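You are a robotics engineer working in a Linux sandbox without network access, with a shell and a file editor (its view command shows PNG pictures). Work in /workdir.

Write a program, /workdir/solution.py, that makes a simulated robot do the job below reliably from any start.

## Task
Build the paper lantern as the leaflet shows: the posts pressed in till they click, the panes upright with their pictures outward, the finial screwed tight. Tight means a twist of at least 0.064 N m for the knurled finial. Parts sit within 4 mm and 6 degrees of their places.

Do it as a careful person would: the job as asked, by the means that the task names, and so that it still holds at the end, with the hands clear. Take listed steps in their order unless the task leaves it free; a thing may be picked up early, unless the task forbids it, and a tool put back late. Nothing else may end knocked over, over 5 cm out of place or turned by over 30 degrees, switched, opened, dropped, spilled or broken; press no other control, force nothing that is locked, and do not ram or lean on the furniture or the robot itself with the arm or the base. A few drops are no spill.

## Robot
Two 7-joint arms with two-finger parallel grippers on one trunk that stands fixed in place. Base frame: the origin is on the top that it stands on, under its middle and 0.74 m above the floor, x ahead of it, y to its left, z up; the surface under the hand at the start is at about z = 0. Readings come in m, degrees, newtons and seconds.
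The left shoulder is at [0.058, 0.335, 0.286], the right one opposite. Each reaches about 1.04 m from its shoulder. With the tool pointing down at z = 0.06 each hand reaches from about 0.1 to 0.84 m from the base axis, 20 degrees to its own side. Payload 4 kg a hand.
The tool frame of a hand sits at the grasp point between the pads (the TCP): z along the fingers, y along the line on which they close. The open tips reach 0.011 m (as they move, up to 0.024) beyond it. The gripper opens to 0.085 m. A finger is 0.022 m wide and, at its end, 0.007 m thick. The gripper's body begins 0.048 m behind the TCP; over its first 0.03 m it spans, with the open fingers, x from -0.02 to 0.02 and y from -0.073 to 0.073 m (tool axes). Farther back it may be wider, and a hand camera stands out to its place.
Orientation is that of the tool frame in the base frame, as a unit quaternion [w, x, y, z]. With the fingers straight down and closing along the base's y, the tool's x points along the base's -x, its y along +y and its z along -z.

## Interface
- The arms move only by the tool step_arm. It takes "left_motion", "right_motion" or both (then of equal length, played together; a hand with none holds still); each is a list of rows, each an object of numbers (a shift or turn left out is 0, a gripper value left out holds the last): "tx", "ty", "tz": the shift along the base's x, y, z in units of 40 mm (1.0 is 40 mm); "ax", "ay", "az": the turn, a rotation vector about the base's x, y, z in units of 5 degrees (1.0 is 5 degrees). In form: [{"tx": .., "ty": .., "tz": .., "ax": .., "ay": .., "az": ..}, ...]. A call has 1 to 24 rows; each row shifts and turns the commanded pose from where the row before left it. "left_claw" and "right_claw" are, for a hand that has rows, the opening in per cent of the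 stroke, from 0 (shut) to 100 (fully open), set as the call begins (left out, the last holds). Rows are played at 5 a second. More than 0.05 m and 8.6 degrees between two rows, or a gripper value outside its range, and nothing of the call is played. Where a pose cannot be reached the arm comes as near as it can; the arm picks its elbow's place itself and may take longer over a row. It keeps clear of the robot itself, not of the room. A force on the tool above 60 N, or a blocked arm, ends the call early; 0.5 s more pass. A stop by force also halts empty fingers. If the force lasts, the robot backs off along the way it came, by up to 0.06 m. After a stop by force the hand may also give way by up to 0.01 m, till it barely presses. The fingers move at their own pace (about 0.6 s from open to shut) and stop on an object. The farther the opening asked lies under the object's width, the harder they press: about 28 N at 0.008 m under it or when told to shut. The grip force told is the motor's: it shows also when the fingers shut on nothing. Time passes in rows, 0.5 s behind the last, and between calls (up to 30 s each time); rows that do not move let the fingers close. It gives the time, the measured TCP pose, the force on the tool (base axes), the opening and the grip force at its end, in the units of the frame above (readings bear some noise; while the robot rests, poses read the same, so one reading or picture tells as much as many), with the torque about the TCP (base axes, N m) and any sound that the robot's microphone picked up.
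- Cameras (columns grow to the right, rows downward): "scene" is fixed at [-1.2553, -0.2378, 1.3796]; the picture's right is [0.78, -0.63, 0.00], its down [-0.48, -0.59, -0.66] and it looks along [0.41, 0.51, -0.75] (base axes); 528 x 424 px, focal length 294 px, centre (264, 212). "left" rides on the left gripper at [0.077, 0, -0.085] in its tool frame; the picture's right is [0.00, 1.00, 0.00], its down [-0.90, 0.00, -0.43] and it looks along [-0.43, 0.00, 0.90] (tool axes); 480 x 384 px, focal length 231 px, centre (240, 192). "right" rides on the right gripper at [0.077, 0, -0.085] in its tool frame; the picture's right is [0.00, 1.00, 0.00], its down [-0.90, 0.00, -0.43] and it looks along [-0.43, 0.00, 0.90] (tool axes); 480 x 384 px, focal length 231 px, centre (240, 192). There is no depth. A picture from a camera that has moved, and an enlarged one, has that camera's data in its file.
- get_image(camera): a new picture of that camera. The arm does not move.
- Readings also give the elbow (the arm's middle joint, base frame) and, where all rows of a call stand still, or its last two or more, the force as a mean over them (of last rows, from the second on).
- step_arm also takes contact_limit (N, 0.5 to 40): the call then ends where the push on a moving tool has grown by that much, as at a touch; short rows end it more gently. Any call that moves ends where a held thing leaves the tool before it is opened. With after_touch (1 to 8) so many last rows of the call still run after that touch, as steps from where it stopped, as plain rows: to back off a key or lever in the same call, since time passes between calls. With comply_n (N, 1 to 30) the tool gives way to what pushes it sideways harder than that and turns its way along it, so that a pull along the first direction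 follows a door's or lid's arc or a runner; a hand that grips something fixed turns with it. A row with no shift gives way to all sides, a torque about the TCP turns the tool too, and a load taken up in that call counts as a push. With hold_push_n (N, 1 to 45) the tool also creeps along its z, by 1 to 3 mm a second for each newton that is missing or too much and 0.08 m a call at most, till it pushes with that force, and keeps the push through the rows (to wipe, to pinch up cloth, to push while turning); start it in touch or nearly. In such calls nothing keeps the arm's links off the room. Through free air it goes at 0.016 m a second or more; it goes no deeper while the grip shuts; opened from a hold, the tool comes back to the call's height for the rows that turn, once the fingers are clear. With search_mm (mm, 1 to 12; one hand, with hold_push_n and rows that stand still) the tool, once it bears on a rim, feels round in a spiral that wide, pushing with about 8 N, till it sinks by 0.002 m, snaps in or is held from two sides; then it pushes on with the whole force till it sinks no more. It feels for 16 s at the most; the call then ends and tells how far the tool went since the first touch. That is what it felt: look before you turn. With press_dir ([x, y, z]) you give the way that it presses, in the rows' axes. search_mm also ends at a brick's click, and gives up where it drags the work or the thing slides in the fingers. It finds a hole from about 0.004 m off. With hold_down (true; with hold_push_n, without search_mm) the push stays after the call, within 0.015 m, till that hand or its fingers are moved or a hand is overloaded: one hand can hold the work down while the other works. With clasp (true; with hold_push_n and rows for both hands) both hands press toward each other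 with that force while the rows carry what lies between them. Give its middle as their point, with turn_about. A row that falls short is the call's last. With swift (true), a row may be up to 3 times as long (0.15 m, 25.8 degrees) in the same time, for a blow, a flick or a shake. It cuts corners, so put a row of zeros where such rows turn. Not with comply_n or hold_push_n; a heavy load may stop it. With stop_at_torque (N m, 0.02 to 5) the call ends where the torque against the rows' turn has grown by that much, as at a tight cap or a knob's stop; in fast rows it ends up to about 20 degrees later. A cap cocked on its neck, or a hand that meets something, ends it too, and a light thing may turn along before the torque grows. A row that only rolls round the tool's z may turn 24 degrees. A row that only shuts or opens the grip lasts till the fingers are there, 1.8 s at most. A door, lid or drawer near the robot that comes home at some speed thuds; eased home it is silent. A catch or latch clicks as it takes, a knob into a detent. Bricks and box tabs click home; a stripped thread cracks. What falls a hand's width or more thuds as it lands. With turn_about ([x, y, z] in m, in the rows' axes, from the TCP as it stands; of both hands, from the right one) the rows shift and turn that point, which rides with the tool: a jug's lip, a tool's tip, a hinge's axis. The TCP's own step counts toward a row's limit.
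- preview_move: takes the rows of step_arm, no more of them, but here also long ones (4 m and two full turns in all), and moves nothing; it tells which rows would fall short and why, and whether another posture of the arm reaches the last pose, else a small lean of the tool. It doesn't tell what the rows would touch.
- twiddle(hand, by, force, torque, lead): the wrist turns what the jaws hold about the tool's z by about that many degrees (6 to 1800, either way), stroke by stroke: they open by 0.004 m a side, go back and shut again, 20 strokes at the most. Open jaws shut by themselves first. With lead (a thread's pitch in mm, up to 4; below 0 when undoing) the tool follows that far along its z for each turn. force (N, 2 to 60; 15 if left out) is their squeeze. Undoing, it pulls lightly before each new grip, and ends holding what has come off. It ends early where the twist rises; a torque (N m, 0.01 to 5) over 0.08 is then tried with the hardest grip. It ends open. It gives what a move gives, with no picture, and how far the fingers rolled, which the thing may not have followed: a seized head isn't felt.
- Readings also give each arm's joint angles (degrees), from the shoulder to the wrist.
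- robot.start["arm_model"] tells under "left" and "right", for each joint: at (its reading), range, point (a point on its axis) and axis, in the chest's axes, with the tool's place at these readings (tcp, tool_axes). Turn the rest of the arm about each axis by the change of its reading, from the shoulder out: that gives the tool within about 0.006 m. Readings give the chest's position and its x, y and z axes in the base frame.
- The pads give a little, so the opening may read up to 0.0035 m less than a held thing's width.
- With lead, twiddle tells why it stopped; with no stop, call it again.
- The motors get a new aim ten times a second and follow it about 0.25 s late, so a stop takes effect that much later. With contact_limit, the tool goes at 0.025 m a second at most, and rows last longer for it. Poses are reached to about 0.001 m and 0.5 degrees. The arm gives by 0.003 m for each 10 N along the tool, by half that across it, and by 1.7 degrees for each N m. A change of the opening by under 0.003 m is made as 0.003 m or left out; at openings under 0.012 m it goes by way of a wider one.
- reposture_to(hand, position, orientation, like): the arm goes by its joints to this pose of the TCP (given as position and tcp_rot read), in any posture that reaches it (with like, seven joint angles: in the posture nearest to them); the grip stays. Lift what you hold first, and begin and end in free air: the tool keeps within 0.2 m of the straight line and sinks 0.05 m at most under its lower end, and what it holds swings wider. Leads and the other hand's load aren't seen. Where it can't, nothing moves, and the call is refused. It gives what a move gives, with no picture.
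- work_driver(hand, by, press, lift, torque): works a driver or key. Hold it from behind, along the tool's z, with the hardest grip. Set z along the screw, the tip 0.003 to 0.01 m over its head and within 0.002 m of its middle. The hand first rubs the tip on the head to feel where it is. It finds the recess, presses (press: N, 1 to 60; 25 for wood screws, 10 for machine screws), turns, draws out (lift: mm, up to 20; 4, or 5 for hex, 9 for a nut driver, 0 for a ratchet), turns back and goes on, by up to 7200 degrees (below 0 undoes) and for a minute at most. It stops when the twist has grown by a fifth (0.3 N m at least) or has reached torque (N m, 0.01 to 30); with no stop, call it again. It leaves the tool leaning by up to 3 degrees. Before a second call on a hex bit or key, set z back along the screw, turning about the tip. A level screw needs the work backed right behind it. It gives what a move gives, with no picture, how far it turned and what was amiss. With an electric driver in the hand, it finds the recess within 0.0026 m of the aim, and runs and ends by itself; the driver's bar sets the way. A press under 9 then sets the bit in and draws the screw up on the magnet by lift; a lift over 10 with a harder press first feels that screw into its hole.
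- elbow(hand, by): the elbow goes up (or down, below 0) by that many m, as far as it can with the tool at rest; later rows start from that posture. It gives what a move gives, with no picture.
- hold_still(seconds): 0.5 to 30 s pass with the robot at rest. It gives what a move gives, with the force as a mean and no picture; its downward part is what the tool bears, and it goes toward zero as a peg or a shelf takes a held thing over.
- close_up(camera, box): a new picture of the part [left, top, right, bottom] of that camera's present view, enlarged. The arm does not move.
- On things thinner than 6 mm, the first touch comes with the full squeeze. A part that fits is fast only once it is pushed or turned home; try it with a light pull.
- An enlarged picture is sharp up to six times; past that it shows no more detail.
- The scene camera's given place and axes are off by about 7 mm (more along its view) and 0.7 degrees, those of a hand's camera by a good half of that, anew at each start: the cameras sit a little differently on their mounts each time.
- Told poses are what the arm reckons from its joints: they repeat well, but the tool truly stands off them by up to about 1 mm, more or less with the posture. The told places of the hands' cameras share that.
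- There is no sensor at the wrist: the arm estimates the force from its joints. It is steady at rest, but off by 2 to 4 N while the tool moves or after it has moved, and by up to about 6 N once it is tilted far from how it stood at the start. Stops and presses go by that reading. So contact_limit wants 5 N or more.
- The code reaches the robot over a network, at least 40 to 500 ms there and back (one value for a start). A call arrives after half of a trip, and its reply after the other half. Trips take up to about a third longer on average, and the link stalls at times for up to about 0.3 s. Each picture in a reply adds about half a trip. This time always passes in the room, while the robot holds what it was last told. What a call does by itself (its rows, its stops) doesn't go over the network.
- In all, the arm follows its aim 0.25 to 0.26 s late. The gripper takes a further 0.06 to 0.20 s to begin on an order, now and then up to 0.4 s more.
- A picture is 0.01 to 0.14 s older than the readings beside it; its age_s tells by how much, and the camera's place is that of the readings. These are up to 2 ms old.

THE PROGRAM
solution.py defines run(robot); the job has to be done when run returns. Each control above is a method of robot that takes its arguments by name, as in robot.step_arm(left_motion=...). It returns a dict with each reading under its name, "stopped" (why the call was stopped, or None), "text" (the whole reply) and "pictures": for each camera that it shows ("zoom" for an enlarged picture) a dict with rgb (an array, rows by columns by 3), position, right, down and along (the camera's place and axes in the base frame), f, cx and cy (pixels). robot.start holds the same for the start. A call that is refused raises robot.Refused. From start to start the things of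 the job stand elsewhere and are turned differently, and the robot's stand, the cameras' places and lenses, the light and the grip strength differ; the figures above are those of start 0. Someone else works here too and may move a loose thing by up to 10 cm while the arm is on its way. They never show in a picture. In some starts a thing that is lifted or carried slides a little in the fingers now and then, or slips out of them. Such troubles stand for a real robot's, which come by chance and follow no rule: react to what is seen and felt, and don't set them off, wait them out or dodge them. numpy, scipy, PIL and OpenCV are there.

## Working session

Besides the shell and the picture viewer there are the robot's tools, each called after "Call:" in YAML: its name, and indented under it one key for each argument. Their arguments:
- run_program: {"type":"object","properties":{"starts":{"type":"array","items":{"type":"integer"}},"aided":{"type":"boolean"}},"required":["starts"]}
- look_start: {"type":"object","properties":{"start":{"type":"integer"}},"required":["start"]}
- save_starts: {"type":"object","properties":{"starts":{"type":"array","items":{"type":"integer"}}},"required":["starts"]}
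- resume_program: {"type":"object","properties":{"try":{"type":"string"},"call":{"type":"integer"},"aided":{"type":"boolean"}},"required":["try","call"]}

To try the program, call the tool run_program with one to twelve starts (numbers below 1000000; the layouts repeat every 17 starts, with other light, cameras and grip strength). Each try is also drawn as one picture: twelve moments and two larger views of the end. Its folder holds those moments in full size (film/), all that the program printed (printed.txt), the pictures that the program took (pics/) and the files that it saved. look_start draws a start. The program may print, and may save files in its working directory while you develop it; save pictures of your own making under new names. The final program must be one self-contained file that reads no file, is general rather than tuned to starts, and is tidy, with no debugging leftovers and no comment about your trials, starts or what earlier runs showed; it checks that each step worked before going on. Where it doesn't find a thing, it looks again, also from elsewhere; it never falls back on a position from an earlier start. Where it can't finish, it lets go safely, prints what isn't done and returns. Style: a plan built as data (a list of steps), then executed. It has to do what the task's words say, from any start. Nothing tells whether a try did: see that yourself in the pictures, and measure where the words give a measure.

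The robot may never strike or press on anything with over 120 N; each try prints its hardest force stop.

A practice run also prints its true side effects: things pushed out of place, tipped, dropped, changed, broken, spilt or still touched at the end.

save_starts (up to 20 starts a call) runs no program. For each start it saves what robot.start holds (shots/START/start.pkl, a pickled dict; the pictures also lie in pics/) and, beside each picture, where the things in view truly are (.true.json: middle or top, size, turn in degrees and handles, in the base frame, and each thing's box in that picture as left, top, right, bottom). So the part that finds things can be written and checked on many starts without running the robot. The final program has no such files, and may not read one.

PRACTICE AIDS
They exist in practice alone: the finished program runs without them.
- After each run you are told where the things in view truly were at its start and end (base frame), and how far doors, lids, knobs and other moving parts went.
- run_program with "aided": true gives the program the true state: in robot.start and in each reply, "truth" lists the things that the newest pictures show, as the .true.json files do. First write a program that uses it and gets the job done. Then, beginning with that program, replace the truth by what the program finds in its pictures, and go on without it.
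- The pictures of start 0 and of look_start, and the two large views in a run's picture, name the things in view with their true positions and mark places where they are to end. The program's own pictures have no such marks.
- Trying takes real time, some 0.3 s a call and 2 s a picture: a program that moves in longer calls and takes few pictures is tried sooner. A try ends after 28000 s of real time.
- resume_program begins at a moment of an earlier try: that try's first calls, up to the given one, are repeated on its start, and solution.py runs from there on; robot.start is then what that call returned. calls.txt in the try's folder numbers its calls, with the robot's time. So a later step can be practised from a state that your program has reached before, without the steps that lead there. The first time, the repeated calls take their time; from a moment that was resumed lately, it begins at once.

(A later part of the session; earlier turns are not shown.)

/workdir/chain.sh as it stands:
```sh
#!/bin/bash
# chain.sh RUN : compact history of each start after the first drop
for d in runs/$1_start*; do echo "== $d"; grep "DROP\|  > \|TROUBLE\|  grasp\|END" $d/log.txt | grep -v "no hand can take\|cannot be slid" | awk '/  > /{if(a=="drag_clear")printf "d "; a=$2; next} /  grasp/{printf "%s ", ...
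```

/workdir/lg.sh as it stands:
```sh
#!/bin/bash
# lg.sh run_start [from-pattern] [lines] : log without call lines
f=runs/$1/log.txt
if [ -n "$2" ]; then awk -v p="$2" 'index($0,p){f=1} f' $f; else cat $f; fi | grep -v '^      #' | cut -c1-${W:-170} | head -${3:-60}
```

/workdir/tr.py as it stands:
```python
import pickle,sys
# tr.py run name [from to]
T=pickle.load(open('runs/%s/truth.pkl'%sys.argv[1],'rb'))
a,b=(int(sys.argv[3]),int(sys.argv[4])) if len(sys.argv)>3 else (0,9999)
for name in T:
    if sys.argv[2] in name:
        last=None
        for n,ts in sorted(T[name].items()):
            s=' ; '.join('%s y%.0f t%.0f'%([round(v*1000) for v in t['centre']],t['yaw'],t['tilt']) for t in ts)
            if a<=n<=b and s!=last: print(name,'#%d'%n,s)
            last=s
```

Call:
run_program:
  starts: [246,247,248,249,250,251,252,253,254,255,256,257]
  aided: true

```text
start 246: the program ran to its end; ended at 1032 s after 544 calls; force stops 0; side effects: none; picture: runs/033_start246/film.png
truly, at the start (base frame, m): battery tea light middle [0.323, -0.302, 0.019], turned -164.0 degrees; star pane middle [0.355, 0.395, 0.058], turned -108.0 degrees; tree pane middle [0.249, 0.307, 0.058], turned -108.0 degrees; moon pane middle [0.284, 0.417, 0.058], turned -108.0 degrees; house pane middle [0.325, 0.282, 0.058], turned -108.0 degrees; lantern roof middle [0.422, -0.115, 0.029], turned -88.0 degrees; grooved post middle [0.249, -0.11, 0.069], turned -83.0 degrees; grooved post middle [0.309, -0.103, 0.069], turned -83.0 degrees; grooved post middle [0.256, -0.17, 0.069], turned -83.0 degrees; grooved post middle [0.315, -0.163, 0.069], turned -83.0 degrees; knurled finial middle [0.32, -0.016, 0.012], turned 34.0 degrees; leaflet middle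 [0.604, 0.08, 0.133], turned -90.0 degrees; lantern base middle [0.3, 0.1, 0.013], turned -90.0 degrees; post rack middle [0.282, -0.137, 0.011], turned -83.0 degrees; pane rack middle [0.302, 0.351, 0.011], turned -108.0 degrees; folded pink t-shirt middle [0.539, 0.435, 0.031], turned 91.0 degrees
truly, at the end (base frame, m): battery tea light middle [0.3, 0.1, 0.039], turned -164.0 degrees; star pane middle [0.255, 0.1, 0.078], turned -90.0 degrees; tree pane middle [0.301, 0.055, 0.078], turned 0.0 degrees; moon pane middle [0.299, 0.145, 0.078], turned 180.0 degrees; house pane middle [0.345, 0.1, 0.078], turned 90.0 degrees; lantern roof middle [0.3, 0.1, 0.153], turned -90.0 degrees; grooved post middle [0.255, 0.055, 0.073], turned -90.0 degrees; grooved post middle [0.255, 0.145, 0.073], turned -90.0 degrees; grooved post middle [0.345, 0.055, 0.073], turned -91.0 degrees; grooved post middle [0.345, 0.145, 0.073], turned -90.0 degrees; knurled finial middle [0.3, 0.1, 0.188], turned 104.0 degrees; teal pen cap middle [0.501, -0.574, 0.036], turned 90.0 degrees; leaflet middle [0.297, -0.785, 0.133], turned 90.0 degrees; folded pink t-shirt middle [0.539, 0.435, 0.031], turned 91.0 degrees; peg board middle [0.53, -0.6, 0.012], turned 90.0 degrees; brass ring middle [0.56, -0.574, 0.016], turned 90.0 degrees
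sliding in the house pane: the house pane has left the fingers
The lantern is built.

start 247: the program ran to its end; ended at 878 s after 447 calls; force stops 0; side effects: none; picture: runs/033_start247/film.png
truly, at the start (base frame, m): battery tea light middle [0.423, -0.183, 0.019], turned 80.0 degrees; star pane middle [0.204, 0.207, 0.058], turned -64.0 degrees; tree pane middle [0.189, 0.07, 0.058], turned -64.0 degrees; moon pane middle [0.137, 0.174, 0.058], turned -64.0 degrees; house pane middle [0.26, 0.105, 0.058], turned -64.0 degrees; lantern roof middle [0.413, -0.332, 0.029], turned -170.0 degrees; grooved post middle [0.201, -0.294, 0.069], turned -63.0 degrees; grooved post middle [0.254, -0.267, 0.069], turned -63.0 degrees; grooved post middle [0.228, -0.347, 0.069], turned -63.0 degrees; grooved post middle [0.281, -0.32, 0.069], turned -63.0 degrees; knurled finial middle [0.253, -0.437, 0.012], turned -125.0 degrees; lantern base middle [0.3, -0.1, 0.013], turned -90.0 degrees; leaflet middle [0.604, -0.12, 0.133], turned -90.0 degrees; post rack middle [0.241, -0.307, 0.011], turned -63.0 degrees; pane rack middle [0.196, 0.138, 0.011], turned -64.0 degrees; teal pen cap middle [0.501, -0.774, 0.036], turned 90.0 degrees
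truly, at the end (base frame, m): battery tea light middle [0.301, -0.1, 0.039], turned 50.0 degrees; star pane middle [0.254, -0.1, 0.078], turned -90.0 degrees; tree pane middle [0.301, -0.145, 0.078], turned 0.0 degrees; moon pane middle [0.299, -0.054, 0.078], turned -180.0 degrees; house pane middle [0.344, -0.101, 0.078], turned 90.0 degrees; lantern roof middle [0.3, -0.1, 0.153], turned -179.0 degrees; grooved post middle [0.255, -0.145, 0.073], turned -90.0 degrees; grooved post middle [0.345, -0.145, 0.073], turned -89.0 degrees; grooved post middle [0.345, -0.055, 0.073], turned -90.0 degrees; grooved post middle [0.255, -0.055, 0.073], turned -90.0 degrees; knurled finial middle [0.3, -0.1, 0.188], turned -58.0 degrees; pink t-shirt middle [0.529, 0.584, 0.03], its own corners (two of the hem, then the upper outer ends) [[0.563, 0.572, 0.002], [0.554, 0.514, 0.002], [0.573, 0.551, 0.023], [0.494, 0.583, 0.002]], the middle of its top edge [0.496, 0.52, 0.002], 21% lying open; teal pen cap middle [0.501, -0.774, 0.036], turned 90.0 degrees
The lantern is built.

start 248: the program ran to its end; ended at 960 s after 479 calls; force stops 0; side effects: none; picture: runs/033_start248/film.png
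truly, at the start (base frame, m): battery tea light middle [0.446, -0.02, 0.019], turned 62.0 degrees; star pane middle [0.246, 0.321, 0.058], turned -74.0 degrees; tree pane middle [0.207, 0.189, 0.058], turned -74.0 degrees; moon pane middle [0.175, 0.301, 0.058], turned -74.0 degrees; house pane middle [0.284, 0.212, 0.058], turned -74.0 degrees; lantern roof middle [0.42, -0.251, 0.029], turned -89.0 degrees; grooved post middle [0.252, -0.141, 0.069], turned -110.0 degrees; grooved post middle [0.308, -0.161, 0.069], turned -110.0 degrees; grooved post middle [0.231, -0.197, 0.069], turned -110.0 degrees; grooved post middle [0.288, -0.217, 0.069], turned -110.0 degrees; leaflet middle [0.604, -0.02, 0.133], turned -90.0 degrees; folded pink t-shirt middle [0.539, 0.335, 0.031], turned 91.0 degrees; folded pink t-shirt middle [0.54, 0.344, 0.01], turned 89.0 degrees; pane rack middle [0.227, 0.255, 0.011], turned -74.0 degrees; post rack middle [0.27, -0.179, 0.011], turned -110.0 degrees; lantern base middle [0.3, 0.0, 0.013], turned -90.0 degrees
truly, at the end (base frame, m): battery tea light middle [0.3, -0.001, 0.039], turned 119.0 degrees; star pane middle [0.256, 0.0, 0.078], turned -90.0 degrees; tree pane middle [0.3, -0.045, 0.078], turned 0.0 degrees; moon pane middle [0.301, 0.046, 0.078], turned -180.0 degrees; house pane middle [0.345, 0.0, 0.078], turned 90.0 degrees; lantern roof middle [0.301, -0.001, 0.153], turned -89.0 degrees; grooved post middle [0.255, 0.045, 0.073], turned -89.0 degrees; grooved post middle [0.255, -0.045, 0.073], turned -90.0 degrees; grooved post middle [0.345, 0.045, 0.073], turned -90.0 degrees; grooved post middle [0.345, -0.045, 0.073], turned -90.0 degrees; knurled finial middle [0.301, -0.001, 0.188], turned 91.0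 degrees; teal pen cap middle [0.501, -0.674, 0.036], turned 90.0 degrees; pink t-shirt middle [0.528, 0.684, 0.03], its own corners (two of the hem, then the upper outer ends) [[0.563, 0.672, 0.002], [0.554, 0.614, 0.002], [0.573, 0.651, 0.023], [0.494, 0.683, 0.002]], the middle of its top edge [0.496, 0.62, 0.002], 21% lying open
The lantern is built.

start 249: the program ran to its end; ended at 891 s after 485 calls; force stops 0; side effects: none; picture: runs/033_start249/film.png
truly, at the start (base frame, m): star pane middle [0.27, 0.354, 0.058], turned -67.0 degrees; tree pane middle [0.247, 0.219, 0.058], turned -67.0 degrees; moon pane middle [0.202, 0.326, 0.058], turned -67.0 degrees; house pane middle [0.321, 0.25, 0.058], turned -67.0 degrees; lantern roof middle [0.411, -0.245, 0.029], turned -162.0 degrees; grooved post middle [0.162, -0.122, 0.069], turned -78.0 degrees; grooved post middle [0.221, -0.11, 0.069], turned -78.0 degrees; grooved post middle [0.175, -0.181, 0.069], turned -78.0 degrees; knurled finial middle [0.436, 0.02, 0.012], turned -177.0 degrees; folded pink t-shirt middle [0.539, 0.335, 0.031], turned 91.0 degrees; folded pink t-shirt middle [0.54, 0.344, 0.01], turned 89.0 degrees; leaflet middle [0.604, -0.02, 0.133], turned -90.0 degrees; pane rack middle [0.259, 0.287, 0.011], turned -67.0 degrees; lantern base middle [0.3, 0.0, 0.013], turned -90.0 degrees; pink t-shirt middle [0.528, 0.684, 0.03], its own corners (two of the hem, then the upper outer ends) [[0.563, 0.672, 0.002], [0.554, 0.614, 0.002], [0.573, 0.651, 0.023], [0.494, 0.683, 0.002]], the middle of its top edge [0.496, 0.62, 0.002], 21% lying open; post rack middle [0.198, -0.145, 0.011], turned -78.0 degrees
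truly, at the end (base frame, m): battery tea light middle [0.3, 0.001, 0.039], turned -164.0 degrees; star pane middle [0.256, 0.0, 0.078], turned -90.0 degrees; tree pane middle [0.301, -0.044, 0.078], turned 0.0 degrees; moon pane middle [0.301, 0.046, 0.078], turned 180.0 degrees; house pane middle [0.345, 0.0, 0.078], turned 90.0 degrees; lantern roof middle [0.3, 0.0, 0.153], turned -179.0 degrees; grooved post middle [0.345, -0.045, 0.073], turned -90.0 degrees; grooved post middle [0.345, 0.045, 0.073], turned -90.0 degrees; grooved post middle [0.255, 0.045, 0.073], turned -90.0 degrees; grooved post middle [0.255, -0.045, 0.073], turned -90.0 degrees; knurled finial middle [0.3, 0.0, 0.188], turned 91.0 degrees; teal pen cap middle [0.501, -0.674, 0.036], turned 90.0 degrees; pink t-shirt middle [0.528, 0.684, 0.03], its own corners (two of the hem, then the upper outer ends) [[0.563, 0.672, 0.002], [0.554, 0.614, 0.002], [0.573, 0.651, 0.023], [0.494, 0.683, 0.002]], the middle of its top edge [0.496, 0.62, 0.002], 21% lying open
pressing in post 1: the post has left the fingers
The lantern is built.

start 250: the program ran to its end; ended at 936 s after 454 calls; force stops 0; side effects: none; picture: runs/033_start250/film.png
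truly, at the start (base frame, m): battery tea light middle [0.175, 0.151, 0.019], turned 156.0 degrees; star pane middle [0.326, 0.373, 0.058], turned -94.0 degrees; tree pane middle [0.244, 0.262, 0.058], turned -94.0 degrees; moon pane middle [0.251, 0.378, 0.058], turned -94.0 degrees; house pane middle [0.324, 0.256, 0.058], turned -94.0 degrees; lantern roof middle [0.402, -0.109, 0.029], turned -88.0 degrees; grooved post middle [0.123, -0.08, 0.069], turned -62.0 degrees; grooved post middle [0.176, -0.052, 0.069], turned -62.0 degrees; grooved post middle [0.151, -0.133, 0.069], turned -62.0 degrees; grooved post middle [0.204, -0.105, 0.069], turned -62.0 degrees; knurled finial middle [0.459, 0.114, 0.012], turned -163.0 degrees; folded pink t-shirt middle [0.539, 0.435, 0.031], turned 91.0 degrees; folded pink t-shirt middle [0.54, 0.443, 0.01], turned 89.0 degrees; pink t-shirt middle [0.529, 0.783, 0.03], its own corners (two of the hem, then the upper outer ends) [[0.564, 0.772, 0.002], [0.554, 0.714, 0.002], [0.573, 0.751, 0.023], [0.494, 0.783, 0.002]], the middle of its top edge [0.496, 0.72, 0.002], 21% lying open; leaflet middle [0.604, 0.08, 0.133], turned -90.0 degrees; lantern base middle [0.3, 0.1, 0.013], turned -90.0 degrees
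truly, at the end (base frame, m): battery tea light middle [0.3, 0.101, 0.039], turned 97.0 degrees; star pane middle [0.255, 0.1, 0.078], turned -90.0 degrees; tree pane middle [0.3, 0.055, 0.078], turned 0.0 degrees; moon pane middle [0.3, 0.145, 0.078], turned -180.0 degrees; house pane middle [0.345, 0.1, 0.078], turned 90.0 degrees; lantern roof middle [0.3, 0.101, 0.153], turned -89.0 degrees; grooved post middle [0.345, 0.055, 0.073], turned -90.0 degrees; grooved post middle [0.255, 0.145, 0.073], turned -89.0 degrees; grooved post middle [0.345, 0.145, 0.073], turned -90.0 degrees; grooved post middle [0.255, 0.055, 0.073], turned -90.0 degrees; knurled finial middle [0.3, 0.101, 0.188], turned 32.0 degrees; teal pen cap middle [0.501, -0.574, 0.036], turned 90.0 degrees; leaflet middle [0.296, -0.785, 0.133], turned 90.0 degrees; peg board middle [0.53, -0.6, 0.012], turned 90.0 degrees; folded pink t-shirt middle [0.539, 0.435, 0.031], turned 91.0 degrees; brass ring middle [0.56, -0.574, 0.016], turned 90.0 degrees
The lantern is built.

start 251: the program ran to its end; ended at 1020 s after 526 calls; force stops 0; side effects: none; picture: runs/033_start251/film.png
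truly, at the start (base frame, m): battery tea light middle [0.37, 0.046, 0.019], turned -123.0 degrees; star pane middle [0.258, 0.411, 0.058], turned -107.0 degrees; tree pane middle [0.154, 0.321, 0.058], turned -107.0 degrees; moon pane middle [0.187, 0.432, 0.058], turned -107.0 degrees; house pane middle [0.231, 0.298, 0.058], turned -107.0 degrees; lantern roof middle [0.334, -0.174, 0.029], turned -88.0 degrees; grooved post middle [0.157, -0.019, 0.069], turned -118.0 degrees; grooved post middle [0.21, -0.047, 0.069], turned -118.0 degrees; grooved post middle [0.129, -0.072, 0.069], turned -118.0 degrees; grooved post middle [0.182, -0.1, 0.069], turned -118.0 degrees; knurled finial middle [0.379, 0.119, 0.012], turned -10.0 degrees; leaflet middle [0.554, 0.08, 0.133], turned -90.0 degrees; lantern base middle [0.25, 0.1, 0.013], turned -90.0 degrees; folded pink t-shirt middle [0.489, 0.435, 0.031], turned 91.0 degrees; post rack middle [0.169, -0.06, 0.011], turned -118.0 degrees; folded pink t-shirt middle [0.49, 0.444, 0.01], turned 89.0 degrees
truly, at the end (base frame, m): battery tea light middle [0.25, 0.099, 0.039], turned -153.0 degrees; star pane middle [0.204, 0.099, 0.078], turned -89.0 degrees; tree pane middle [0.25, 0.055, 0.078], turned 1.0 degrees; moon pane middle [0.249, 0.144, 0.078], turned -179.0 degrees; house pane middle [0.294, 0.1, 0.078], turned 91.0 degrees; lantern roof middle [0.249, 0.1, 0.153], turned -90.0 degrees; grooved post middle [0.295, 0.055, 0.073], turned -89.0 degrees; grooved post middle [0.294, 0.145, 0.073], turned -90.0 degrees; grooved post middle [0.204, 0.144, 0.073], turned -89.0 degrees; grooved post middle [0.205, 0.054, 0.073], turned -89.0 degrees; knurled finial middle [0.249, 0.1, 0.188], turned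 -162.0 degrees; teal pen cap middle [0.451, -0.574, 0.036], turned 90.0 degrees; leaflet middle [0.247, -0.785, 0.133], turned 90.0 degrees; brass ring middle [0.51, -0.574, 0.016], turned 90.0 degrees; folded pink t-shirt middle [0.489, 0.435, 0.031], turned 91.0 degrees; peg board middle [0.48, -0.6, 0.012], turned 90.0 degrees
The lantern is built.

start 252: the program ran to its end; ended at 920 s after 481 calls; force stops 0; side effects: none; picture: runs/033_start252/film.png
truly, at the start (base frame, m): battery tea light middle [0.186, -0.1, 0.019], turned -40.0 degrees; house pane middle [0.256, 0.177, 0.058], turned -125.0 degrees; lantern roof middle [0.42, -0.187, 0.029], turned -89.0 degrees; grooved post middle [0.258, -0.25, 0.069], turned -95.0 degrees; grooved post middle [0.317, -0.256, 0.069], turned -95.0 degrees; grooved post middle [0.252, -0.31, 0.069], turned -95.0 degrees; grooved post middle [0.312, -0.316, 0.069], turned -95.0 degrees; leaflet middle [0.604, -0.02, 0.133], turned -90.0 degrees; post rack middle [0.285, -0.283, 0.011], turned -95.0 degrees; teal pen cap middle [0.501, -0.674, 0.036], turned 90.0 degrees; lantern base middle [0.3, 0.0, 0.013], turned -90.0 degrees; folded pink t-shirt middle [0.539, 0.335, 0.031], turned 91.0 degrees; brass ring middle [0.56, -0.674, 0.016], turned 90.0 degrees; folded pink t-shirt middle [0.54, 0.344, 0.01], turned 89.0 degrees; peg board middle [0.53, -0.7, 0.012], turned 90.0 degrees
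truly, at the end (base frame, m): battery tea light middle [0.301, 0.0, 0.039], turned -40.0 degrees; star pane middle [0.255, 0.0, 0.078], turned -90.0 degrees; tree pane middle [0.3, -0.045, 0.078], turned 0.0 degrees; moon pane middle [0.301, 0.046, 0.078], turned -180.0 degrees; house pane middle [0.345, 0.0, 0.078], turned 90.0 degrees; lantern roof middle [0.3, 0.0, 0.153], turned -89.0 degrees; grooved post middle [0.255, -0.045, 0.073], turned -91.0 degrees; grooved post middle [0.345, 0.045, 0.073], turned -90.0 degrees; grooved post middle [0.255, 0.045, 0.073], turned -90.0 degrees; grooved post middle [0.345, -0.045, 0.073], turned -90.0 degrees; knurled finial middle [0.3, 0.0, 0.188], turned 92.0 degrees; teal pen cap middle [0.501, -0.674, 0.036], turned 90.0 degrees; pink t-shirt middle [0.528, 0.684, 0.03], its own corners (two of the hem, then the upper outer ends) [[0.563, 0.672, 0.002], [0.554, 0.614, 0.002], [0.573, 0.651, 0.023], [0.494, 0.683, 0.002]], the middle of its top edge [0.496, 0.62, 0.002], 21% lying open
The lantern is built.

start 253: the program ran to its end; ended at 1040 s after 506 calls; force stops 0; side effects: none; picture: runs/033_start253/film.png
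truly, at the start (base frame, m): battery tea light middle [0.39, -0.076, 0.019], turned 7.0 degrees; star pane middle [0.244, 0.033, 0.058], turned -122.0 degrees; tree pane middle [0.119, -0.025, 0.058], turned -122.0 degrees; moon pane middle [0.181, 0.073, 0.058], turned -122.0 degrees; house pane middle [0.187, -0.068, 0.058], turned -122.0 degrees; lantern roof middle [0.43, -0.446, 0.029], turned -89.0 degrees; grooved post middle [0.258, -0.369, 0.069], turned -110.0 degrees; grooved post middle [0.314, -0.39, 0.069], turned -110.0 degrees; grooved post middle [0.237, -0.425, 0.069], turned -110.0 degrees; grooved post middle [0.293, -0.446, 0.069], turned -110.0 degrees; knurled finial middle [0.284, -0.596, 0.012], turned -95.0 degrees; leaflet middle [0.604, -0.22, 0.133], turned -90.0 degrees; post rack middle [0.275, -0.408, 0.011], turned -110.0 degrees; lantern base middle [0.3, -0.2, 0.013], turned -90.0 degrees; folded pink t-shirt middle [0.539, 0.135, 0.031], turned 91.0 degrees; folded pink t-shirt middle [0.54, 0.144, 0.01], turned 89.0 degrees
truly, at the end (base frame, m): battery tea light middle [0.301, -0.201, 0.039], turned 8.0 degrees; star pane middle [0.256, -0.2, 0.078], turned -90.0 degrees; tree pane middle [0.301, -0.245, 0.078], turned 0.0 degrees; moon pane middle [0.301, -0.154, 0.078], turned 180.0 degrees; house pane middle [0.345, -0.199, 0.078], turned 90.0 degrees; lantern roof middle [0.3, -0.2, 0.153], turned -89.0 degrees; grooved post middle [0.255, -0.245, 0.073], turned -90.0 degrees; grooved post middle [0.255, -0.155, 0.073], turned -90.0 degrees; grooved post middle [0.345, -0.245, 0.073], turned -90.0 degrees; grooved post middle [0.345, -0.155, 0.073], turned -90.0 degrees; pink t-shirt middle [0.529, 0.484, 0.03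], its own corners (two of the hem, then the upper outer ends) [[0.563, 0.472, 0.002], [0.554, 0.414, 0.002], [0.573, 0.451, 0.023], [0.494, 0.483, 0.002]], the middle of its top edge [0.496, 0.42, 0.002], 21% lying open; teal pen cap middle [0.501, -0.874, 0.036], turned 90.0 degrees
The lantern is built.

start 254: the program ran to its end; ended at 1535 s after 821 calls; force stops 0; side effects: none; picture: runs/033_start254/film.png
truly, at the start (base frame, m): battery tea light middle [0.46, 0.009, 0.019], turned 78.0 degrees; star pane middle [0.261, 0.261, 0.058], turned -87.0 degrees; tree pane middle [0.194, 0.141, 0.058], turned -87.0 degrees; moon pane middle [0.187, 0.257, 0.058], turned -87.0 degrees; house pane middle [0.274, 0.146, 0.058], turned -87.0 degrees; lantern roof middle [0.385, -0.231, 0.029], turned -109.0 degrees; grooved post middle [0.158, -0.34, 0.069], turned -58.0 degrees; grooved post middle [0.209, -0.308, 0.069], turned -58.0 degrees; grooved post middle [0.19, -0.39, 0.069], turned -58.0 degrees; grooved post middle [0.241, -0.358, 0.069], turned -58.0 degrees; leaflet middle [0.604, -0.07, 0.133], turned -90.0 degrees; lantern base middle [0.3, -0.05, 0.013], turned -90.0 degrees; post rack middle [0.2, -0.349, 0.011], turned -58.0 degrees; folded pink t-shirt middle [0.539, 0.285, 0.031], turned 91.0 degrees; folded pink t-shirt middle [0.54, 0.294, 0.01], turned 89.0 degrees
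truly, at the end (base frame, m): battery tea light middle [0.3, -0.05, 0.039], turned 80.0 degrees; star pane middle [0.254, -0.051, 0.078], turned -90.0 degrees; tree pane middle [0.301, -0.094, 0.078], turned 0.0 degrees; moon pane middle [0.3, -0.005, 0.078], turned 180.0 degrees; house pane middle [0.345, -0.049, 0.078], turned 90.0 degrees; lantern roof middle [0.3, -0.05, 0.153], turned -89.0 degrees; grooved post middle [0.345, -0.005, 0.073], turned -89.0 degrees; grooved post middle [0.255, -0.095, 0.073], turned 1.0 degrees; grooved post middle [0.255, -0.005, 0.073], turned 0.0 degrees; grooved post middle [0.345, -0.095, 0.073], turned -90.0 degrees; knurled finial middle [0.3, -0.05, 0.188], turned 144.0 degrees; pink t-shirt middle [0.529, 0.634, 0.03], its own corners (two of the hem, then the upper outer ends) [[0.563, 0.622, 0.002], [0.554, 0.564, 0.002], [0.573, 0.601, 0.023], [0.494, 0.633, 0.002]], the middle of its top edge [0.496, 0.57, 0.002], 21% lying open; teal pen cap middle [0.501, -0.724, 0.036], turned 90.0 degrees
sliding in the house pane: the house pane has left the fingers
sliding in the house pane: the house pane has left the fingers
sliding in the house pane: no hand can bring the house pane to its place
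The lantern is built.

start 255: the program ran to its end; ended at 888 s after 501 calls; force stops 0; side effects: none; picture: runs/033_start255/film.png
truly, at the start (base frame, m): battery tea light middle [0.337, 0.007, 0.019], turned 74.0 degrees; star pane middle [0.427, 0.345, 0.058], turned -157.0 degrees; tree pane middle [0.291, 0.368, 0.058], turned -157.0 degrees; moon pane middle [0.398, 0.413, 0.058], turned -157.0 degrees; house pane middle [0.323, 0.294, 0.058], turned -157.0 degrees; lantern roof middle [0.211, -0.069, 0.029], turned -117.0 degrees; grooved post middle [0.075, 0.158, 0.069], turned -120.0 degrees; grooved post middle [0.127, 0.128, 0.069], turned -120.0 degrees; grooved post middle [0.045, 0.106, 0.069], turned -120.0 degrees; grooved post middle [0.097, 0.076, 0.069], turned -120.0 degrees; knurled finial middle [0.209, -0.229, 0.012], turned 171.0 degrees; leaflet middle [0.483, -0.088, 0.133], turned -135.0 degrees; pane rack middle [0.359, 0.356, 0.011], turned -157.0 degrees; lantern base middle [0.283, 0.141, 0.013], turned -135.0 degrees; post rack middle [0.086, 0.117, 0.011], turned -120.0 degrees; folded pink t-shirt middle [0.689, 0.209, 0.031], turned 46.0 degrees
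truly, at the end (base frame, m): battery tea light middle [0.283, 0.143, 0.039], turned 29.0 degrees; star pane middle [0.251, 0.173, 0.078], turned -135.0 degrees; tree pane middle [0.252, 0.109, 0.078], turned -45.0 degrees; moon pane middle [0.315, 0.173, 0.078], turned 135.0 degrees; house pane middle [0.315, 0.11, 0.078], turned 45.0 degrees; lantern roof middle [0.283, 0.142, 0.153], turned -134.0 degrees; grooved post middle [0.283, 0.205, 0.073], turned -135.0 degrees; grooved post middle [0.219, 0.142, 0.073], turned -135.0 degrees; grooved post middle [0.347, 0.141, 0.073], turned -135.0 degrees; grooved post middle [0.283, 0.078, 0.073], turned -135.0 degrees; knurled finial middle [0.283, 0.142, 0.188], turned -73.0 degrees
The lantern is built.

start 256: the program ran to its end; ended at 1022 s after 538 calls; force stops 0; side effects: none; picture: runs/033_start256/film.png
truly, at the start (base frame, m): star pane middle [0.268, 0.406, 0.058], turned -90.0 degrees; tree pane middle [0.194, 0.29, 0.058], turned -90.0 degrees; moon pane middle [0.194, 0.406, 0.058], turned -90.0 degrees; house pane middle [0.274, 0.29, 0.058], turned -90.0 degrees; lantern roof middle [0.378, -0.084, 0.029], turned -174.0 degrees; grooved post middle [0.211, -0.047, 0.069], turned -126.0 degrees; grooved post middle [0.26, -0.082, 0.069], turned -126.0 degrees; grooved post middle [0.176, -0.096, 0.069], turned -126.0 degrees; grooved post middle [0.225, -0.131, 0.069], turned -126.0 degrees; knurled finial middle [0.437, 0.182, 0.012], turned 46.0 degrees; leaflet middle [0.604, 0.08, 0.133], turned -90.0 degrees; lantern base middle [0.3, 0.1, 0.013], turned -90.0 degrees; post rack middle [0.218, -0.089, 0.011], turned -126.0 degrees; pane rack middle [0.231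, 0.348, 0.011], turned -90.0 degrees; folded pink t-shirt middle [0.539, 0.435, 0.031], turned 91.0 degrees; folded pink t-shirt middle [0.54, 0.444, 0.01], turned 89.0 degrees
truly, at the end (base frame, m): battery tea light middle [0.3, 0.099, 0.039], turned 175.0 degrees; star pane middle [0.254, 0.1, 0.078], turned -90.0 degrees; tree pane middle [0.299, 0.056, 0.078], turned 0.0 degrees; moon pane middle [0.3, 0.145, 0.078], turned 180.0 degrees; house pane middle [0.345, 0.1, 0.078], turned 90.0 degrees; lantern roof middle [0.3, 0.1, 0.153], turned -179.0 degrees; grooved post middle [0.255, 0.145, 0.073], turned -90.0 degrees; grooved post middle [0.345, 0.145, 0.073], turned -91.0 degrees; grooved post middle [0.255, 0.055, 0.073], turned -90.0 degrees; grooved post middle [0.345, 0.055, 0.073], turned -90.0 degrees; knurled finial middle [0.3, 0.1, 0.188], turned -170.0 degrees; teal pen cap middle [0.501, -0.574, 0.036], turned 90.0 degrees; leaflet middle [0.297, -0.785, 0.133], turned 90.0 degrees; folded pink t-shirt middle [0.539, 0.435, 0.031], turned 91.0 degrees; peg board middle [0.53, -0.6, 0.012], turned 90.0 degrees; brass ring middle [0.56, -0.574, 0.016], turned 90.0 degrees
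standing the finial up: the finial has left the fingers
standing the finial up: the left hand does not get to where it should
The lantern is built.

start 257: the program ran to its end; ended at 1179 s after 588 calls; force stops 0; side effects: none; picture: runs/033_start257/film.png
truly, at the start (base frame, m): battery tea light middle [0.421, -0.313, 0.019], turned 31.0 degrees; star pane middle [0.301, 0.34, 0.058], turned -75.0 degrees; tree pane middle [0.26, 0.208, 0.058], turned -75.0 degrees; moon pane middle [0.23, 0.32, 0.058], turned -75.0 degrees; house pane middle [0.337, 0.229, 0.058], turned -75.0 degrees; lantern roof middle [0.405, -0.2, 0.029], turned -90.0 degrees; grooved post middle [0.22, -0.315, 0.069], turned -67.0 degrees; grooved post middle [0.275, -0.291, 0.069], turned -67.0 degrees; knurled finial middle [0.43, 0.017, 0.012], turned 55.0 degrees; leaflet middle [0.604, -0.02, 0.133], turned -90.0 degrees; lantern base middle [0.3, 0.0, 0.013], turned -90.0 degrees; post rack middle [0.236, -0.275, 0.011], turned -67.0 degrees; folded pink t-shirt middle [0.539, 0.335, 0.031], turned 91.0 degrees; pane rack middle [0.281, 0.274, 0.011], turned -75.0 degrees; folded pink t-shirt middle [0.54, 0.344, 0.01], turned 89.0 degrees; teal pen cap middle [0.501, -0.674, 0.036], turned 90.0 degrees
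truly, at the end (base frame, m): battery tea light middle [0.3, 0.0, 0.039], turned 31.0 degrees; star pane middle [0.255, -0.001, 0.078], turned -90.0 degrees; tree pane middle [0.299, -0.044, 0.078], turned 0.0 degrees; moon pane middle [0.299, 0.044, 0.078], turned -180.0 degrees; house pane middle [0.344, 0.0, 0.078], turned 90.0 degrees; lantern roof middle [0.3, 0.0, 0.153], turned -89.0 degrees; grooved post middle [0.255, -0.045, 0.073], turned -90.0 degrees; grooved post middle [0.345, 0.045, 0.073], turned -90.0 degrees; grooved post middle [0.255, 0.045, 0.073], turned 0.0 degrees; grooved post middle [0.345, -0.045, 0.073], turned -90.0 degrees; knurled finial middle [0.3, 0.0, 0.188], turned -100.0 degrees; teal pen cap middle [0.501, -0.674, 0.036], turned 90.0 degrees; pink t-shirt middle [0.528, 0.684, 0.03], its own corners (two of the hem, then the upper outer ends) [[0.563, 0.672, 0.002], [0.554, 0.614, 0.002], [0.573, 0.651, 0.023], [0.494, 0.683, 0.002]], the middle of its top edge [0.496, 0.62, 0.002], 21% lying open
pressing in post 2: the post has left the fingers
sliding in the moon pane: the moon pane has left the fingers
The lantern is built.
```

```bash
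cd /workdir; python3 chk.py 033; ./chain.sh 033 | grep -A3 "start254\|start256"; grep -n -B10 -A6 "does not get to" runs/033_start256/log.txt | cut -c1-210
```

```text
033_start246 L8 ['t1032'] OK ['the house pane has left the fingers']
033_start247 L9 ['t878'] OK []
033_start248 L10 ['t960'] OK []
033_start249 L11 ['t891'] OK ['the post has left the fingers']
033_start250 L12 ['t936'] OK []
033_start251 L13 ['t1020'] OK []
033_start252 L14 ['t920'] OK []
033_start253 L15 ['t1039'] OK []
033_start254 L16 ['t1534'] OK ['the house pane has left the fingers', 'the house pane has left the fingers', 'no hand can bring the house pane to its place']
033_start255 L0 ['t888'] OK []
033_start256 L1 ['t1022'] OK ['the finial has left the fingers', 'the left hand does not get to where it should']
033_start257 L2 ['t1178'] OK ['the post has left the fingers', 'the moon pane has left the fingers']
== runs/033_start254
s t t t t t r [ t427 the house pane has left the fingers] r [ t460 the house pane has left the fingers] d d d d d [ t896 no hand can bring the house pane to its place] d h p r r r r r t t [END t1534] 

== runs/033_start255
--
== runs/033_start256
l s t [ t171 the finial has left the fingers] s [ t231 the left hand does not get to where it should] t t t t t r r r r r t t t [END t1022] 

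== runs/033_start257
145-      #129 t205.9 step l n4 {'left_claw': 0.0} P[349.5, 636.3, 29.9] F[-0.1, 0.9, -1.1] w23.6/34 J-90,49,-42,135,-28,-21,-107 
146-      #131 t207.7 step l n5  P[349.6, 636.3, 60.2] F[-0.6, -0.2, -2.7] w23.6/35 J-91,42,-42,135,-31,-15,-107 
147-      #133 t213.5 step l n24  P[397.8, 147.7, 139.7] F[-1.4, -1.0, -0.5] w23.2/35 J14,28,-35,113,38,53,-131 
148-      #134 t219.1 step l n24  P[448.3, -363.1, 101.6] F[-0.8, 1.0, 0.1] w23.2/34 J23,74,-53,76,158,-3,-94 
149-      #135 t220.1 step l n2  P[448.4, -363.3, 62.6] F[-1.0, 0.4, 1.4] w23.2/35 J22,79,-55,75,159,-1,-90 
150-      #136 t223.6 step l n14 {'contact_limit': 10.0} P[449.6, -363.3, 23.5] F[-2.1, 0.3, 2.6] w23.2/35 J22,84,-56,74,160,-1,-86 
151-      #137 t225.2 step l n4 {'left_claw': 44.7} P[450.1, -362.6, 22.4] F[-0.9, 0.4, 0.9] w38.4/0 J22,84,-56,73,160,-1,-86 
152-      #138 t228.2 step l n24  P[449.1, -361.2, 29.9] F[-1.5, -0.3, -1.0] w38.4/0 J40,97,-47,4,167,-79,-84 the left wrist leant on something, up to 13 N
153-      #139 t229.8 step l n24  P[447.3, -360.8, 28.1] F[-0.4, -0.5, -0.4] w38.4/0 J40,98,-48,3,167,-80,-84 the left wrist leant on something, up to 6 N
154-      #140 t230.6 step l n1  P[447.7, -361.1, 28.7] F[-0.2, -0.3, -0.3] w38.4/0 J40,98,-48,3,167,-80,-84 
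155:   TROUBLE t231 the left hand does not get to where it should
156-      #141 preview: left : row 1, 2, 3, 4, 5 (row 1: joint 4 at its end; short by 0.019 m and 45.0 degrees; another posture of the
157-      #142 preview: left : row 1 (row 1: joint 4 at its end; short by 0.07 m and 0.0 degrees; no clear posture reaches the last po
158-      #144 t234.1 step l n12  P[467.4, -341.0, 184.4] F[-1.0, 0.0, -0.3] w38.4/0 J37,82,-26,10,146,-86,-91 
159-      #145 preview: left : row 1, 8 (row 1: joint 4 at its end; short by 0.02 m and 0.0 degrees; another posture of the arm reache
160-      #146 preview: left : row 1, 8 (row 1: joint 4 at its end; short by 0.065 m and 0.0 degrees; another posture of the arm reach
161-      #147 preview: left : row 1, 8 (row 1: joint 4 at its end; short by 0.02 m and 0.0 degrees; another posture of the arm reache
```

```bash
cd /workdir; W=190 ./lg.sh 033_start254 'STEP sliding in the house' 150 | grep -v "home_in\|search\|read_picture\|fit[0-9]"; python3 tr.py 033_start254 "house" | awk 'NR%3==0' | head -70
```

```text
STEP sliding in the house pane t413 call 262
   grasp house pane left pick (275.9 144.9 105.5|y93.0 t176.4) strain 0.24 place (344.2 -50.7 128.4|y-89.8 t179.9) strain 0.00 cpu1.4
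   TROUBLE t427 the house pane has left the fingers
   snow doubtful False (269.4 144.8 6.0|y3.2 t6.2)
   snow doubtful False (180.4 256.2 4.9|y3.4 t5.3)
   snow doubtful False (187.4 139.6 4.6|y2.9 t4.8)
   snow doubtful False (262.1 260.9 5.8|y3.4 t3.1)
   grasp house pane right pick (258.7 144.4 105.4|y93.2 t173.8) strain 0.00 place (344.2 -50.7 128.4|y-89.8 t179.9) strain 0.36 cpu0.8
   TROUBLE t460 the house pane has left the fingers
   snow doubtful False (267.8 146.2 5.6|y2.7 t3.5)
   snow doubtful False (179.9 256.2 4.7|y3.3 t5.6)
   snow doubtful False (188.9 140.1 4.3|y2.6 t6.0)
   snow doubtful False (261.9 260.8 5.6|y3.4 t3.5)
   track062 t483 house pane 0.63 (166.2 146.3 30.5|y-151.6 t93.6) [218. 147.  27.] r0.22 views 2 call 314 cpu1.9 true [([0.228, 0.145, 0.05], 57)]
   track063 t494 house pane 0.33 (166.2 149.8 34.0|y-170.0 t96.2) [218. 149.  28.] r0.11 views 3 call 323 cpu2.8 true [([0.228, 0.145, 0.05], 57)]
   track064 t494 house pane 0.69 (195.4 144.4 134.3|y4.1 t171.6) [188. 142.  83.] r0.22 views 2 call 323 cpu1.4 true [([0.228, 0.145, 0.05], 57)]
   track065 t521 house pane 0.59 (271.8 148.8 23.8|y10.8 t55.0) [229. 145.  54.] r0.11 views 3 call 335 cpu2.4 true [([0.228, 0.145, 0.05], 57)]
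   snow doubtful True (271.8 148.8 23.8|y10.8 t55.0)
   TROUBLE t521 no hand can take the house pane where it is
  > regroove house pane t521
   TROUBLE t521 no hand can take the house pane where it is
  > hand_round house pane t521
   TROUBLE t521 no hand can take the house pane where it is
  > drag_clear house pane t521
   track066 t561 house pane 0.16 (226.1 207.4 25.0|y177.4 t90.5) [229. 155.  25.] r0.22 views 2 call 352 cpu1.7 true [([0.228, 0.144, 0.05], 57)]
   track067 t569 house pane 0.98 (182.0 141.3 77.6|y-177.3 t123.2) [226. 144.  49.] r0.22 views 4 call 358 cpu2.5 true [([0.228, 0.144, 0.05], 57)]
   track068 t585 house pane 0.97 (182.9 141.3 77.6|y1.9 t122.7) [227. 144.  49.] r0.11 views 3 call 368 cpu2.6 true [([0.228, 0.144, 0.05], 57)]
   snow doubtful True (182.9 141.3 77.6|y1.9 t122.7)
   TROUBLE t585 no hand can take the house pane where it is
  > regroove house pane t585
   TROUBLE t585 no hand can take the house pane where it is
  > hand_round house pane t585
   TROUBLE t585 no hand can take the house pane where it is
  > drag_clear house pane t585
   track069 t630 house pane 0.67 (172.5 141.9 57.9|y173.7 t110.3) [221. 144.  40.] r0.22 views 2 call 387 cpu1.6 true [([0.228, 0.144, 0.05], 57)]
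   track070 t648 house pane 0.97 (184.5 141.7 77.6|y1.8 t123.6) [228. 145.  49.] r0.11 views 3 call 397 cpu2.7 true [([0.228, 0.144, 0.05], 57)]
   snow doubtful True (184.5 141.7 77.6|y1.8 t123.6)
   TROUBLE t648 no hand can take the house pane where it is
  > regroove house pane t648
   TROUBLE t648 no hand can take the house pane where it is
  > hand_round house pane t648
   TROUBLE t648 no hand can take the house pane where it is
  > drag_clear house pane t648
   track071 t691 house pane 0.28 (165.9 149.8 29.6|y135.4 t94.4) [218. 149.  26.] r0.22 views 2 call 416 cpu1.9 true [([0.228, 0.144, 0.05], 57)]
   track072 t699 house pane 0.98 (182.0 141.2 77.2|y-177.4 t123.2) [226. 144.  49.] r0.22 views 4 call 422 cpu2.5 true [([0.228, 0.144, 0.05], 57)]
   track073 t716 house pane 0.41 (228.8 196.9 22.4|y145.9 t91.1) [232. 145.  21.] r0.11 views 3 call 432 cpu2.5 true [([0.228, 0.144, 0.05], 57)]
   track074 t716 house pane 0.38 (185.1 142.9 115.6|y-176.7 t178.4) [186. 142.  63.] r0.22 views 4 call 432 cpu2.2 true [([0.228, 0.144, 0.05], 57)]
   track075 t763 house pane 0.96 (182.7 141.0 77.4|y-179.0 t122.9) [227. 144.  49.] r0.26 views 2 call 458 cpu1.7 true [([0.228, 0.144, 0.05], 57)]
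   track076 t776 house pane 0.98 (270.1 147.1 20.5|y-178.1 t57.0) [226. 144.  49.] r0.11 views 3 call 467 cpu2.7 true [([0.228, 0.144, 0.05], 57)]
   snow doubtful True (270.1 147.1 20.5|y1.9 t57.0)
   TROUBLE t776 no hand can take the house pane where it is
  > regroove house pane t776
   TROUBLE t776 no hand can take the house pane where it is
  > hand_round house pane t776
   TROUBLE t776 no hand can take the house pane where it is
  > drag_clear house pane t776
   track077 t815 house pane 0.58 (168.7 143.0 37.4|y148.9 t96.9) [221. 145.  31.] r0.22 views 2 call 485 cpu1.5 true [([0.228, 0.144, 0.05], 57)]
   track078 t833 house pane 0.96 (184.8 141.4 77.4|y-178.0 t123.6) [228. 144.  49.] r0.11 views 3 call 495 cpu2.5 true [([0.228, 0.144, 0.05], 57)]
   snow doubtful True (184.8 141.4 77.4|y2.0 t123.6)
   TROUBLE t833 no hand can take the house pane where it is
  > regroove house pane t833
   TROUBLE t833 no hand can take the house pane where it is
  > hand_round house pane t833
   TROUBLE t833 no hand can take the house pane where it is
  > drag_clear house pane t833
   track079 t876 house pane 0.30 (232.1 211.1 17.1|y-146.9 t83.5) [233. 159.  23.] r0.22 views 2 call 514 cpu1.5 true [([0.229, 0.144, 0.05], 57)]
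   track080 t883 house pane 0.98 (184.3 140.4 77.9|y3.1 t123.8) [228. 144.  49.] r0.22 views 4 call 520 cpu2.3 true [([0.229, 0.144, 0.05], 57)]
   track081 t896 house pane 0.96 (272.0 147.3 19.2|y2.4 t56.4) [229. 144.  48.] r0.11 views 3 call 529 cpu2.4 true [([0.229, 0.144, 0.05], 57)]
   snow doubtful True (272.0 147.3 19.2|y2.4 t56.4)
   TROUBLE t896 no hand can bring the house pane to its place
   TROUBLE t896 no hand can take the house pane where it is
  > regroove house pane t896
   TROUBLE t896 no hand can take the house pane where it is
  > hand_round house pane t896
   TROUBLE t896 no hand can take the house pane where it is
  > drag_clear house pane t896
   track082 t939 house pane 0.97 (204.3 130.0 78.5|y-173.4 t124.1) [247. 136.  49.] r0.22 views 2 call 548 cpu1.6 true [([0.248, 0.136, 0.05], 57)]
   track083 t950 house pane 0.47 (269.8 73.2 45.0|y-172.1 t90.1) [263. 125.  45.] r0.11 views 3 call 557 cpu2.6 true [([0.248, 0.136, 0.05], 57)]
   track084 t950 house pane 0.35 (236.8 145.8 127.2|y-169.3 t159.5) [221. 137.  78.] r0.22 views 2 call 557 cpu1.3 true [([0.248, 0.136, 0.05], 57)]
   track085 t960 house pane 0.98 (202.3 129.4 75.9|y6.6 t121.7) [246. 136.  48.] r0.22 views 4 call 563 cpu2.3 true [([0.248, 0.136, 0.05], 57)]
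   track086 t973 house pane 0.91 (290.5 142.4 20.4|y6.6 t56.7) [247. 136.  49.] r0.11 views 3 call 572 cpu2.6 true [([0.248, 0.136, 0.05], 57)]
   snow doubtful True (290.5 142.4 20.4|y6.6 t56.7)
   TROUBLE t973 no hand can take the house pane where it is
  > regroove house pane t973
   TROUBLE t973 no hand can take the house pane where it is
  > hand_round house pane t973
   grasp house pane left pick (254.3 136.7 59.7|y8.5 t146.7) strain 0.00 place (254.3 136.7 159.7|y8.5 t146.7) strain 0.00 cpu0.2
  > present left t991
   snow doubtful False (450.3 -78.5 232.0|y91.4 t35.9)
  > present left t999
   grasp house pane right pick (420.6 65.2 253.7|y1.3 t133.9) strain 0.00 place (344.2 -50.7 128.4|y90.2 t179.9) strain 0.00 cpu0.4
   meas098 t1041 house pane 0.89 (343.8 -47.6 153.2|y-179.6 t0.6) 0.00/0.95/0.96/0.92/0.63/0.56 inhand [0.8, -0.6, -3.0] [-0.1, -0.3, -0.2] base (299.4 -48.7 1.8|y0.2 t0.1) views 2
   snow doubtful False (344.5 -48.7 26.2|y-179.8 t0.2)
STEP sliding in the moon pane t1055 call 627
   grasp moon pane right pick (189.6 256.6 104.2|y93.3 t174.4) strain 0.00 place (299.7 -4.0 127.8|y0.2 t179.8) strain 0.00 cpu0.5
   snow doubtful False (191.1 244.2 4.8|y8.1 t8.6)
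   snow doubtful False (208.3 128.6 4.3|y7.7 t4.0)
   snow doubtful False (272.5 255.7 4.7|y8.0 t4.2)
   grasp moon pane right pick (205.9 245.9 103.7|y98.1 t171.4) strain 0.00 place (299.7 -4.0 127.8|y0.2 t179.8) strain 0.00 cpu0.8
house pane #271 [265, 145, 58] y-87 t7
house pane #339 [227, 145, 50] y-87 t58
house pane #375 [227, 144, 49] y-87 t58
house pane #405 [228, 144, 50] y-87 t57
house pane #501 [228, 144, 49] y-87 t58
house pane #537 [248, 136, 49] y-82 t58
house pane #583 [248, 135, 80] y-82 t57
house pane #598 [422, 100, 219] y1 t45
house pane #607 [422, 100, 219] y1 t46
house pane #621 [345, -51, 192] y90 t4
```

```bash
cd /workdir; grep -c "leant" runs/0[23]*/log.txt | grep -v ":0"; grep -h "leant" runs/0[23]*/log.txt | sed 's/.*J[-0-9,]* //' | cut -c1-120 | sort | uniq -c | sort -rn | head -30; sed -n 118,146p runs/033_start256/log.txt | cut -c1-200
```

```text
runs/027_start217/log.txt:1
runs/031_start242/log.txt:1
runs/033_start256/log.txt:2
      1 the right forearm leant on something, up to 15 N
      1 the left wrist leant on something, up to 6 N
      1 the left wrist leant on something, up to 27 N
      1 the left wrist leant on something, up to 13 N
   fit031 t167 finial 0.95 (397.1 624.9 12.1|y-178.3 t90.0) | finia[1.6,0.2,0.5,0,0,0] cpu0.0
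      #103 t168.9 step l n4 {'left_claw': 0.0} P[368.0, 623.4, 25.1] F[0.1, -0.2, 1.0] w23.2/35 J-113,73,-59,133,-33,-18,-61 
      #105 t170.9 step l n5  P[368.4, 623.4, 56.2] F[1.2, -0.5, -1.1] w0.0/28 J-113,67,-60,133,-36,-15,-63 stopped in row 5 (left hand): the held thing left the tool; the commanded pose is now the mea
   TROUBLE t171 the finial has left the fingers
      #107 t173.7 step l n10  P[368.6, 623.6, 185.2] F[-1.1, 1.2, -2.6] w0.0/28 J-116,35,-60,129,-46,14,-71 
      #109 t176.1 step l n7 {'left_claw': 100.0} P[296.4, 657.7, 295.9] F[-1.6, -0.3, -1.9] w85.3/0 J-77,17,-30,91,9,74,-115 
      #112 t179.8 step l n13 {'left_claw': 100.0} P[427.7, 699.8, 295.0] F[-0.2, 0.6, 1.0] w85.3/0 J-70,38,-51,67,29,87,-35 
   track032 t180 finial 0.66 (359.3 647.6 13.5|y20.8 t108.4) [367. 635.   8.] r0.22 views 2 call 113 cpu1.4 true [([0.357, 0.638, 0.012], 90)]
      #115 t183.6 step l n6 {'left_claw': 100.0} P[366.2, 637.4, 117.8] F[-3.8, 0.1, 1.5] w85.3/0 J-76,37,-47,109,40,46,-52 
      #118 t187.4 step l n13 {'left_claw': 100.0} P[361.8, 635.2, 118.4] F[-1.2, -0.5, 0.5] w85.3/0 J-91,54,-74,105,53,64,40 
   search finial (357.3 638.9 0.0|y0.0 t0.0) 0.66
   search finial (370.2 644.4 11.6|y-159.4 t90.0) 0.85
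   search finial (357.3 645.9 18.2|y106.9 t121.0) 0.81
   fit033 t187 finial 0.48 (358.0 638.8 0.2|y0.0 t0.0) | finia[0.7,0,0.2,0,0,0] cpu0.1
   fit034 t187 finial 0.85 (371.1 643.8 12.0|y-159.6 t90.0) | finia[0.9,-0.6,0.4,0,0,-0.2] cpu0.1
   fit035 t187 finial 0.48 (355.5 650.3 17.9|y103.1 t121.0) | finia[-2.7,4.2,-0.3,0,0,-3.8] cpu0.1
  > stand_aside finial t187
   grasp finial left pick (349.5 635.8 29.5|y-159.6 t150.0) strain 0.49 place (450.0 -362.5 23.1|y-90.0 t120.0) strain 0.45 cpu1.1
      #120 preview: left : row 12, 13, 14, 15, 16, 17, 18, 19 (row 12: joint 5, 7 at its end; short by 0.037 m and 24.0 degrees; a
      #122 t195.4 step l n24 {'left_claw': 54.1} P[332.2, 628.2, 129.7] F[-1.2, 0.8, -0.1] w46.4/0 J-86,38,-41,102,9,54,-73 
      #123 t198.8 step l n14 {'left_claw': 54.1} P[315.7, 624.3, 90.2] F[-1.5, 0.9, -0.3] w46.4/0 J-100,36,-46,138,-33,-9,-103 
   fit036 t199 finial 0.83 (371.1 644.4 11.9|y-159.1 t90.0) | finia[0.1,0.5,-0.1,0,0,0.5] cpu0.0
      #125 t200.3 step l n3  P[328.5, 629.1, 68.3] F[1.9, -0.2, 1.0] w46.4/0 J-95,40,-44,137,-29,-14,-107 
      #126 t202.8 step l n9 {'contact_limit': 9.0} P[348.5, 637.5, 28.8] F[0.2, 0.4, -0.4] w46.4/0 J-90,49,-42,135,-28,-21,-107 
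      #127 t203.9 step l n2  P[349.6, 636.3, 29.9] F[0.0, 1.1, -0.9] w46.4/0 J-90,49,-42,135,-28,-21,-107 
   home_in [ 1.1 -1.3  0.5] -> [-0.  -0.1 -0.6] ang 0.24
   fit037 t204 finial 0.82 (372.4 645.0 11.8|y-160.0 t90.0) | finia[1.2,0.9,-0.1,0,0,-0.9] cpu0.0
      #129 t205.9 step l n4 {'left_claw': 0.0} P[349.5, 636.3, 29.9] F[-0.1, 0.9, -1.1] w23.6/34 J-90,49,-42,135,-28,-21,-107 
      #131 t207.7 step l n5  P[349.6, 636.3, 60.2] F[-0.6, -0.2, -2.7] w23.6/35 J-91,42,-42,135,-31,-15,-107 
```

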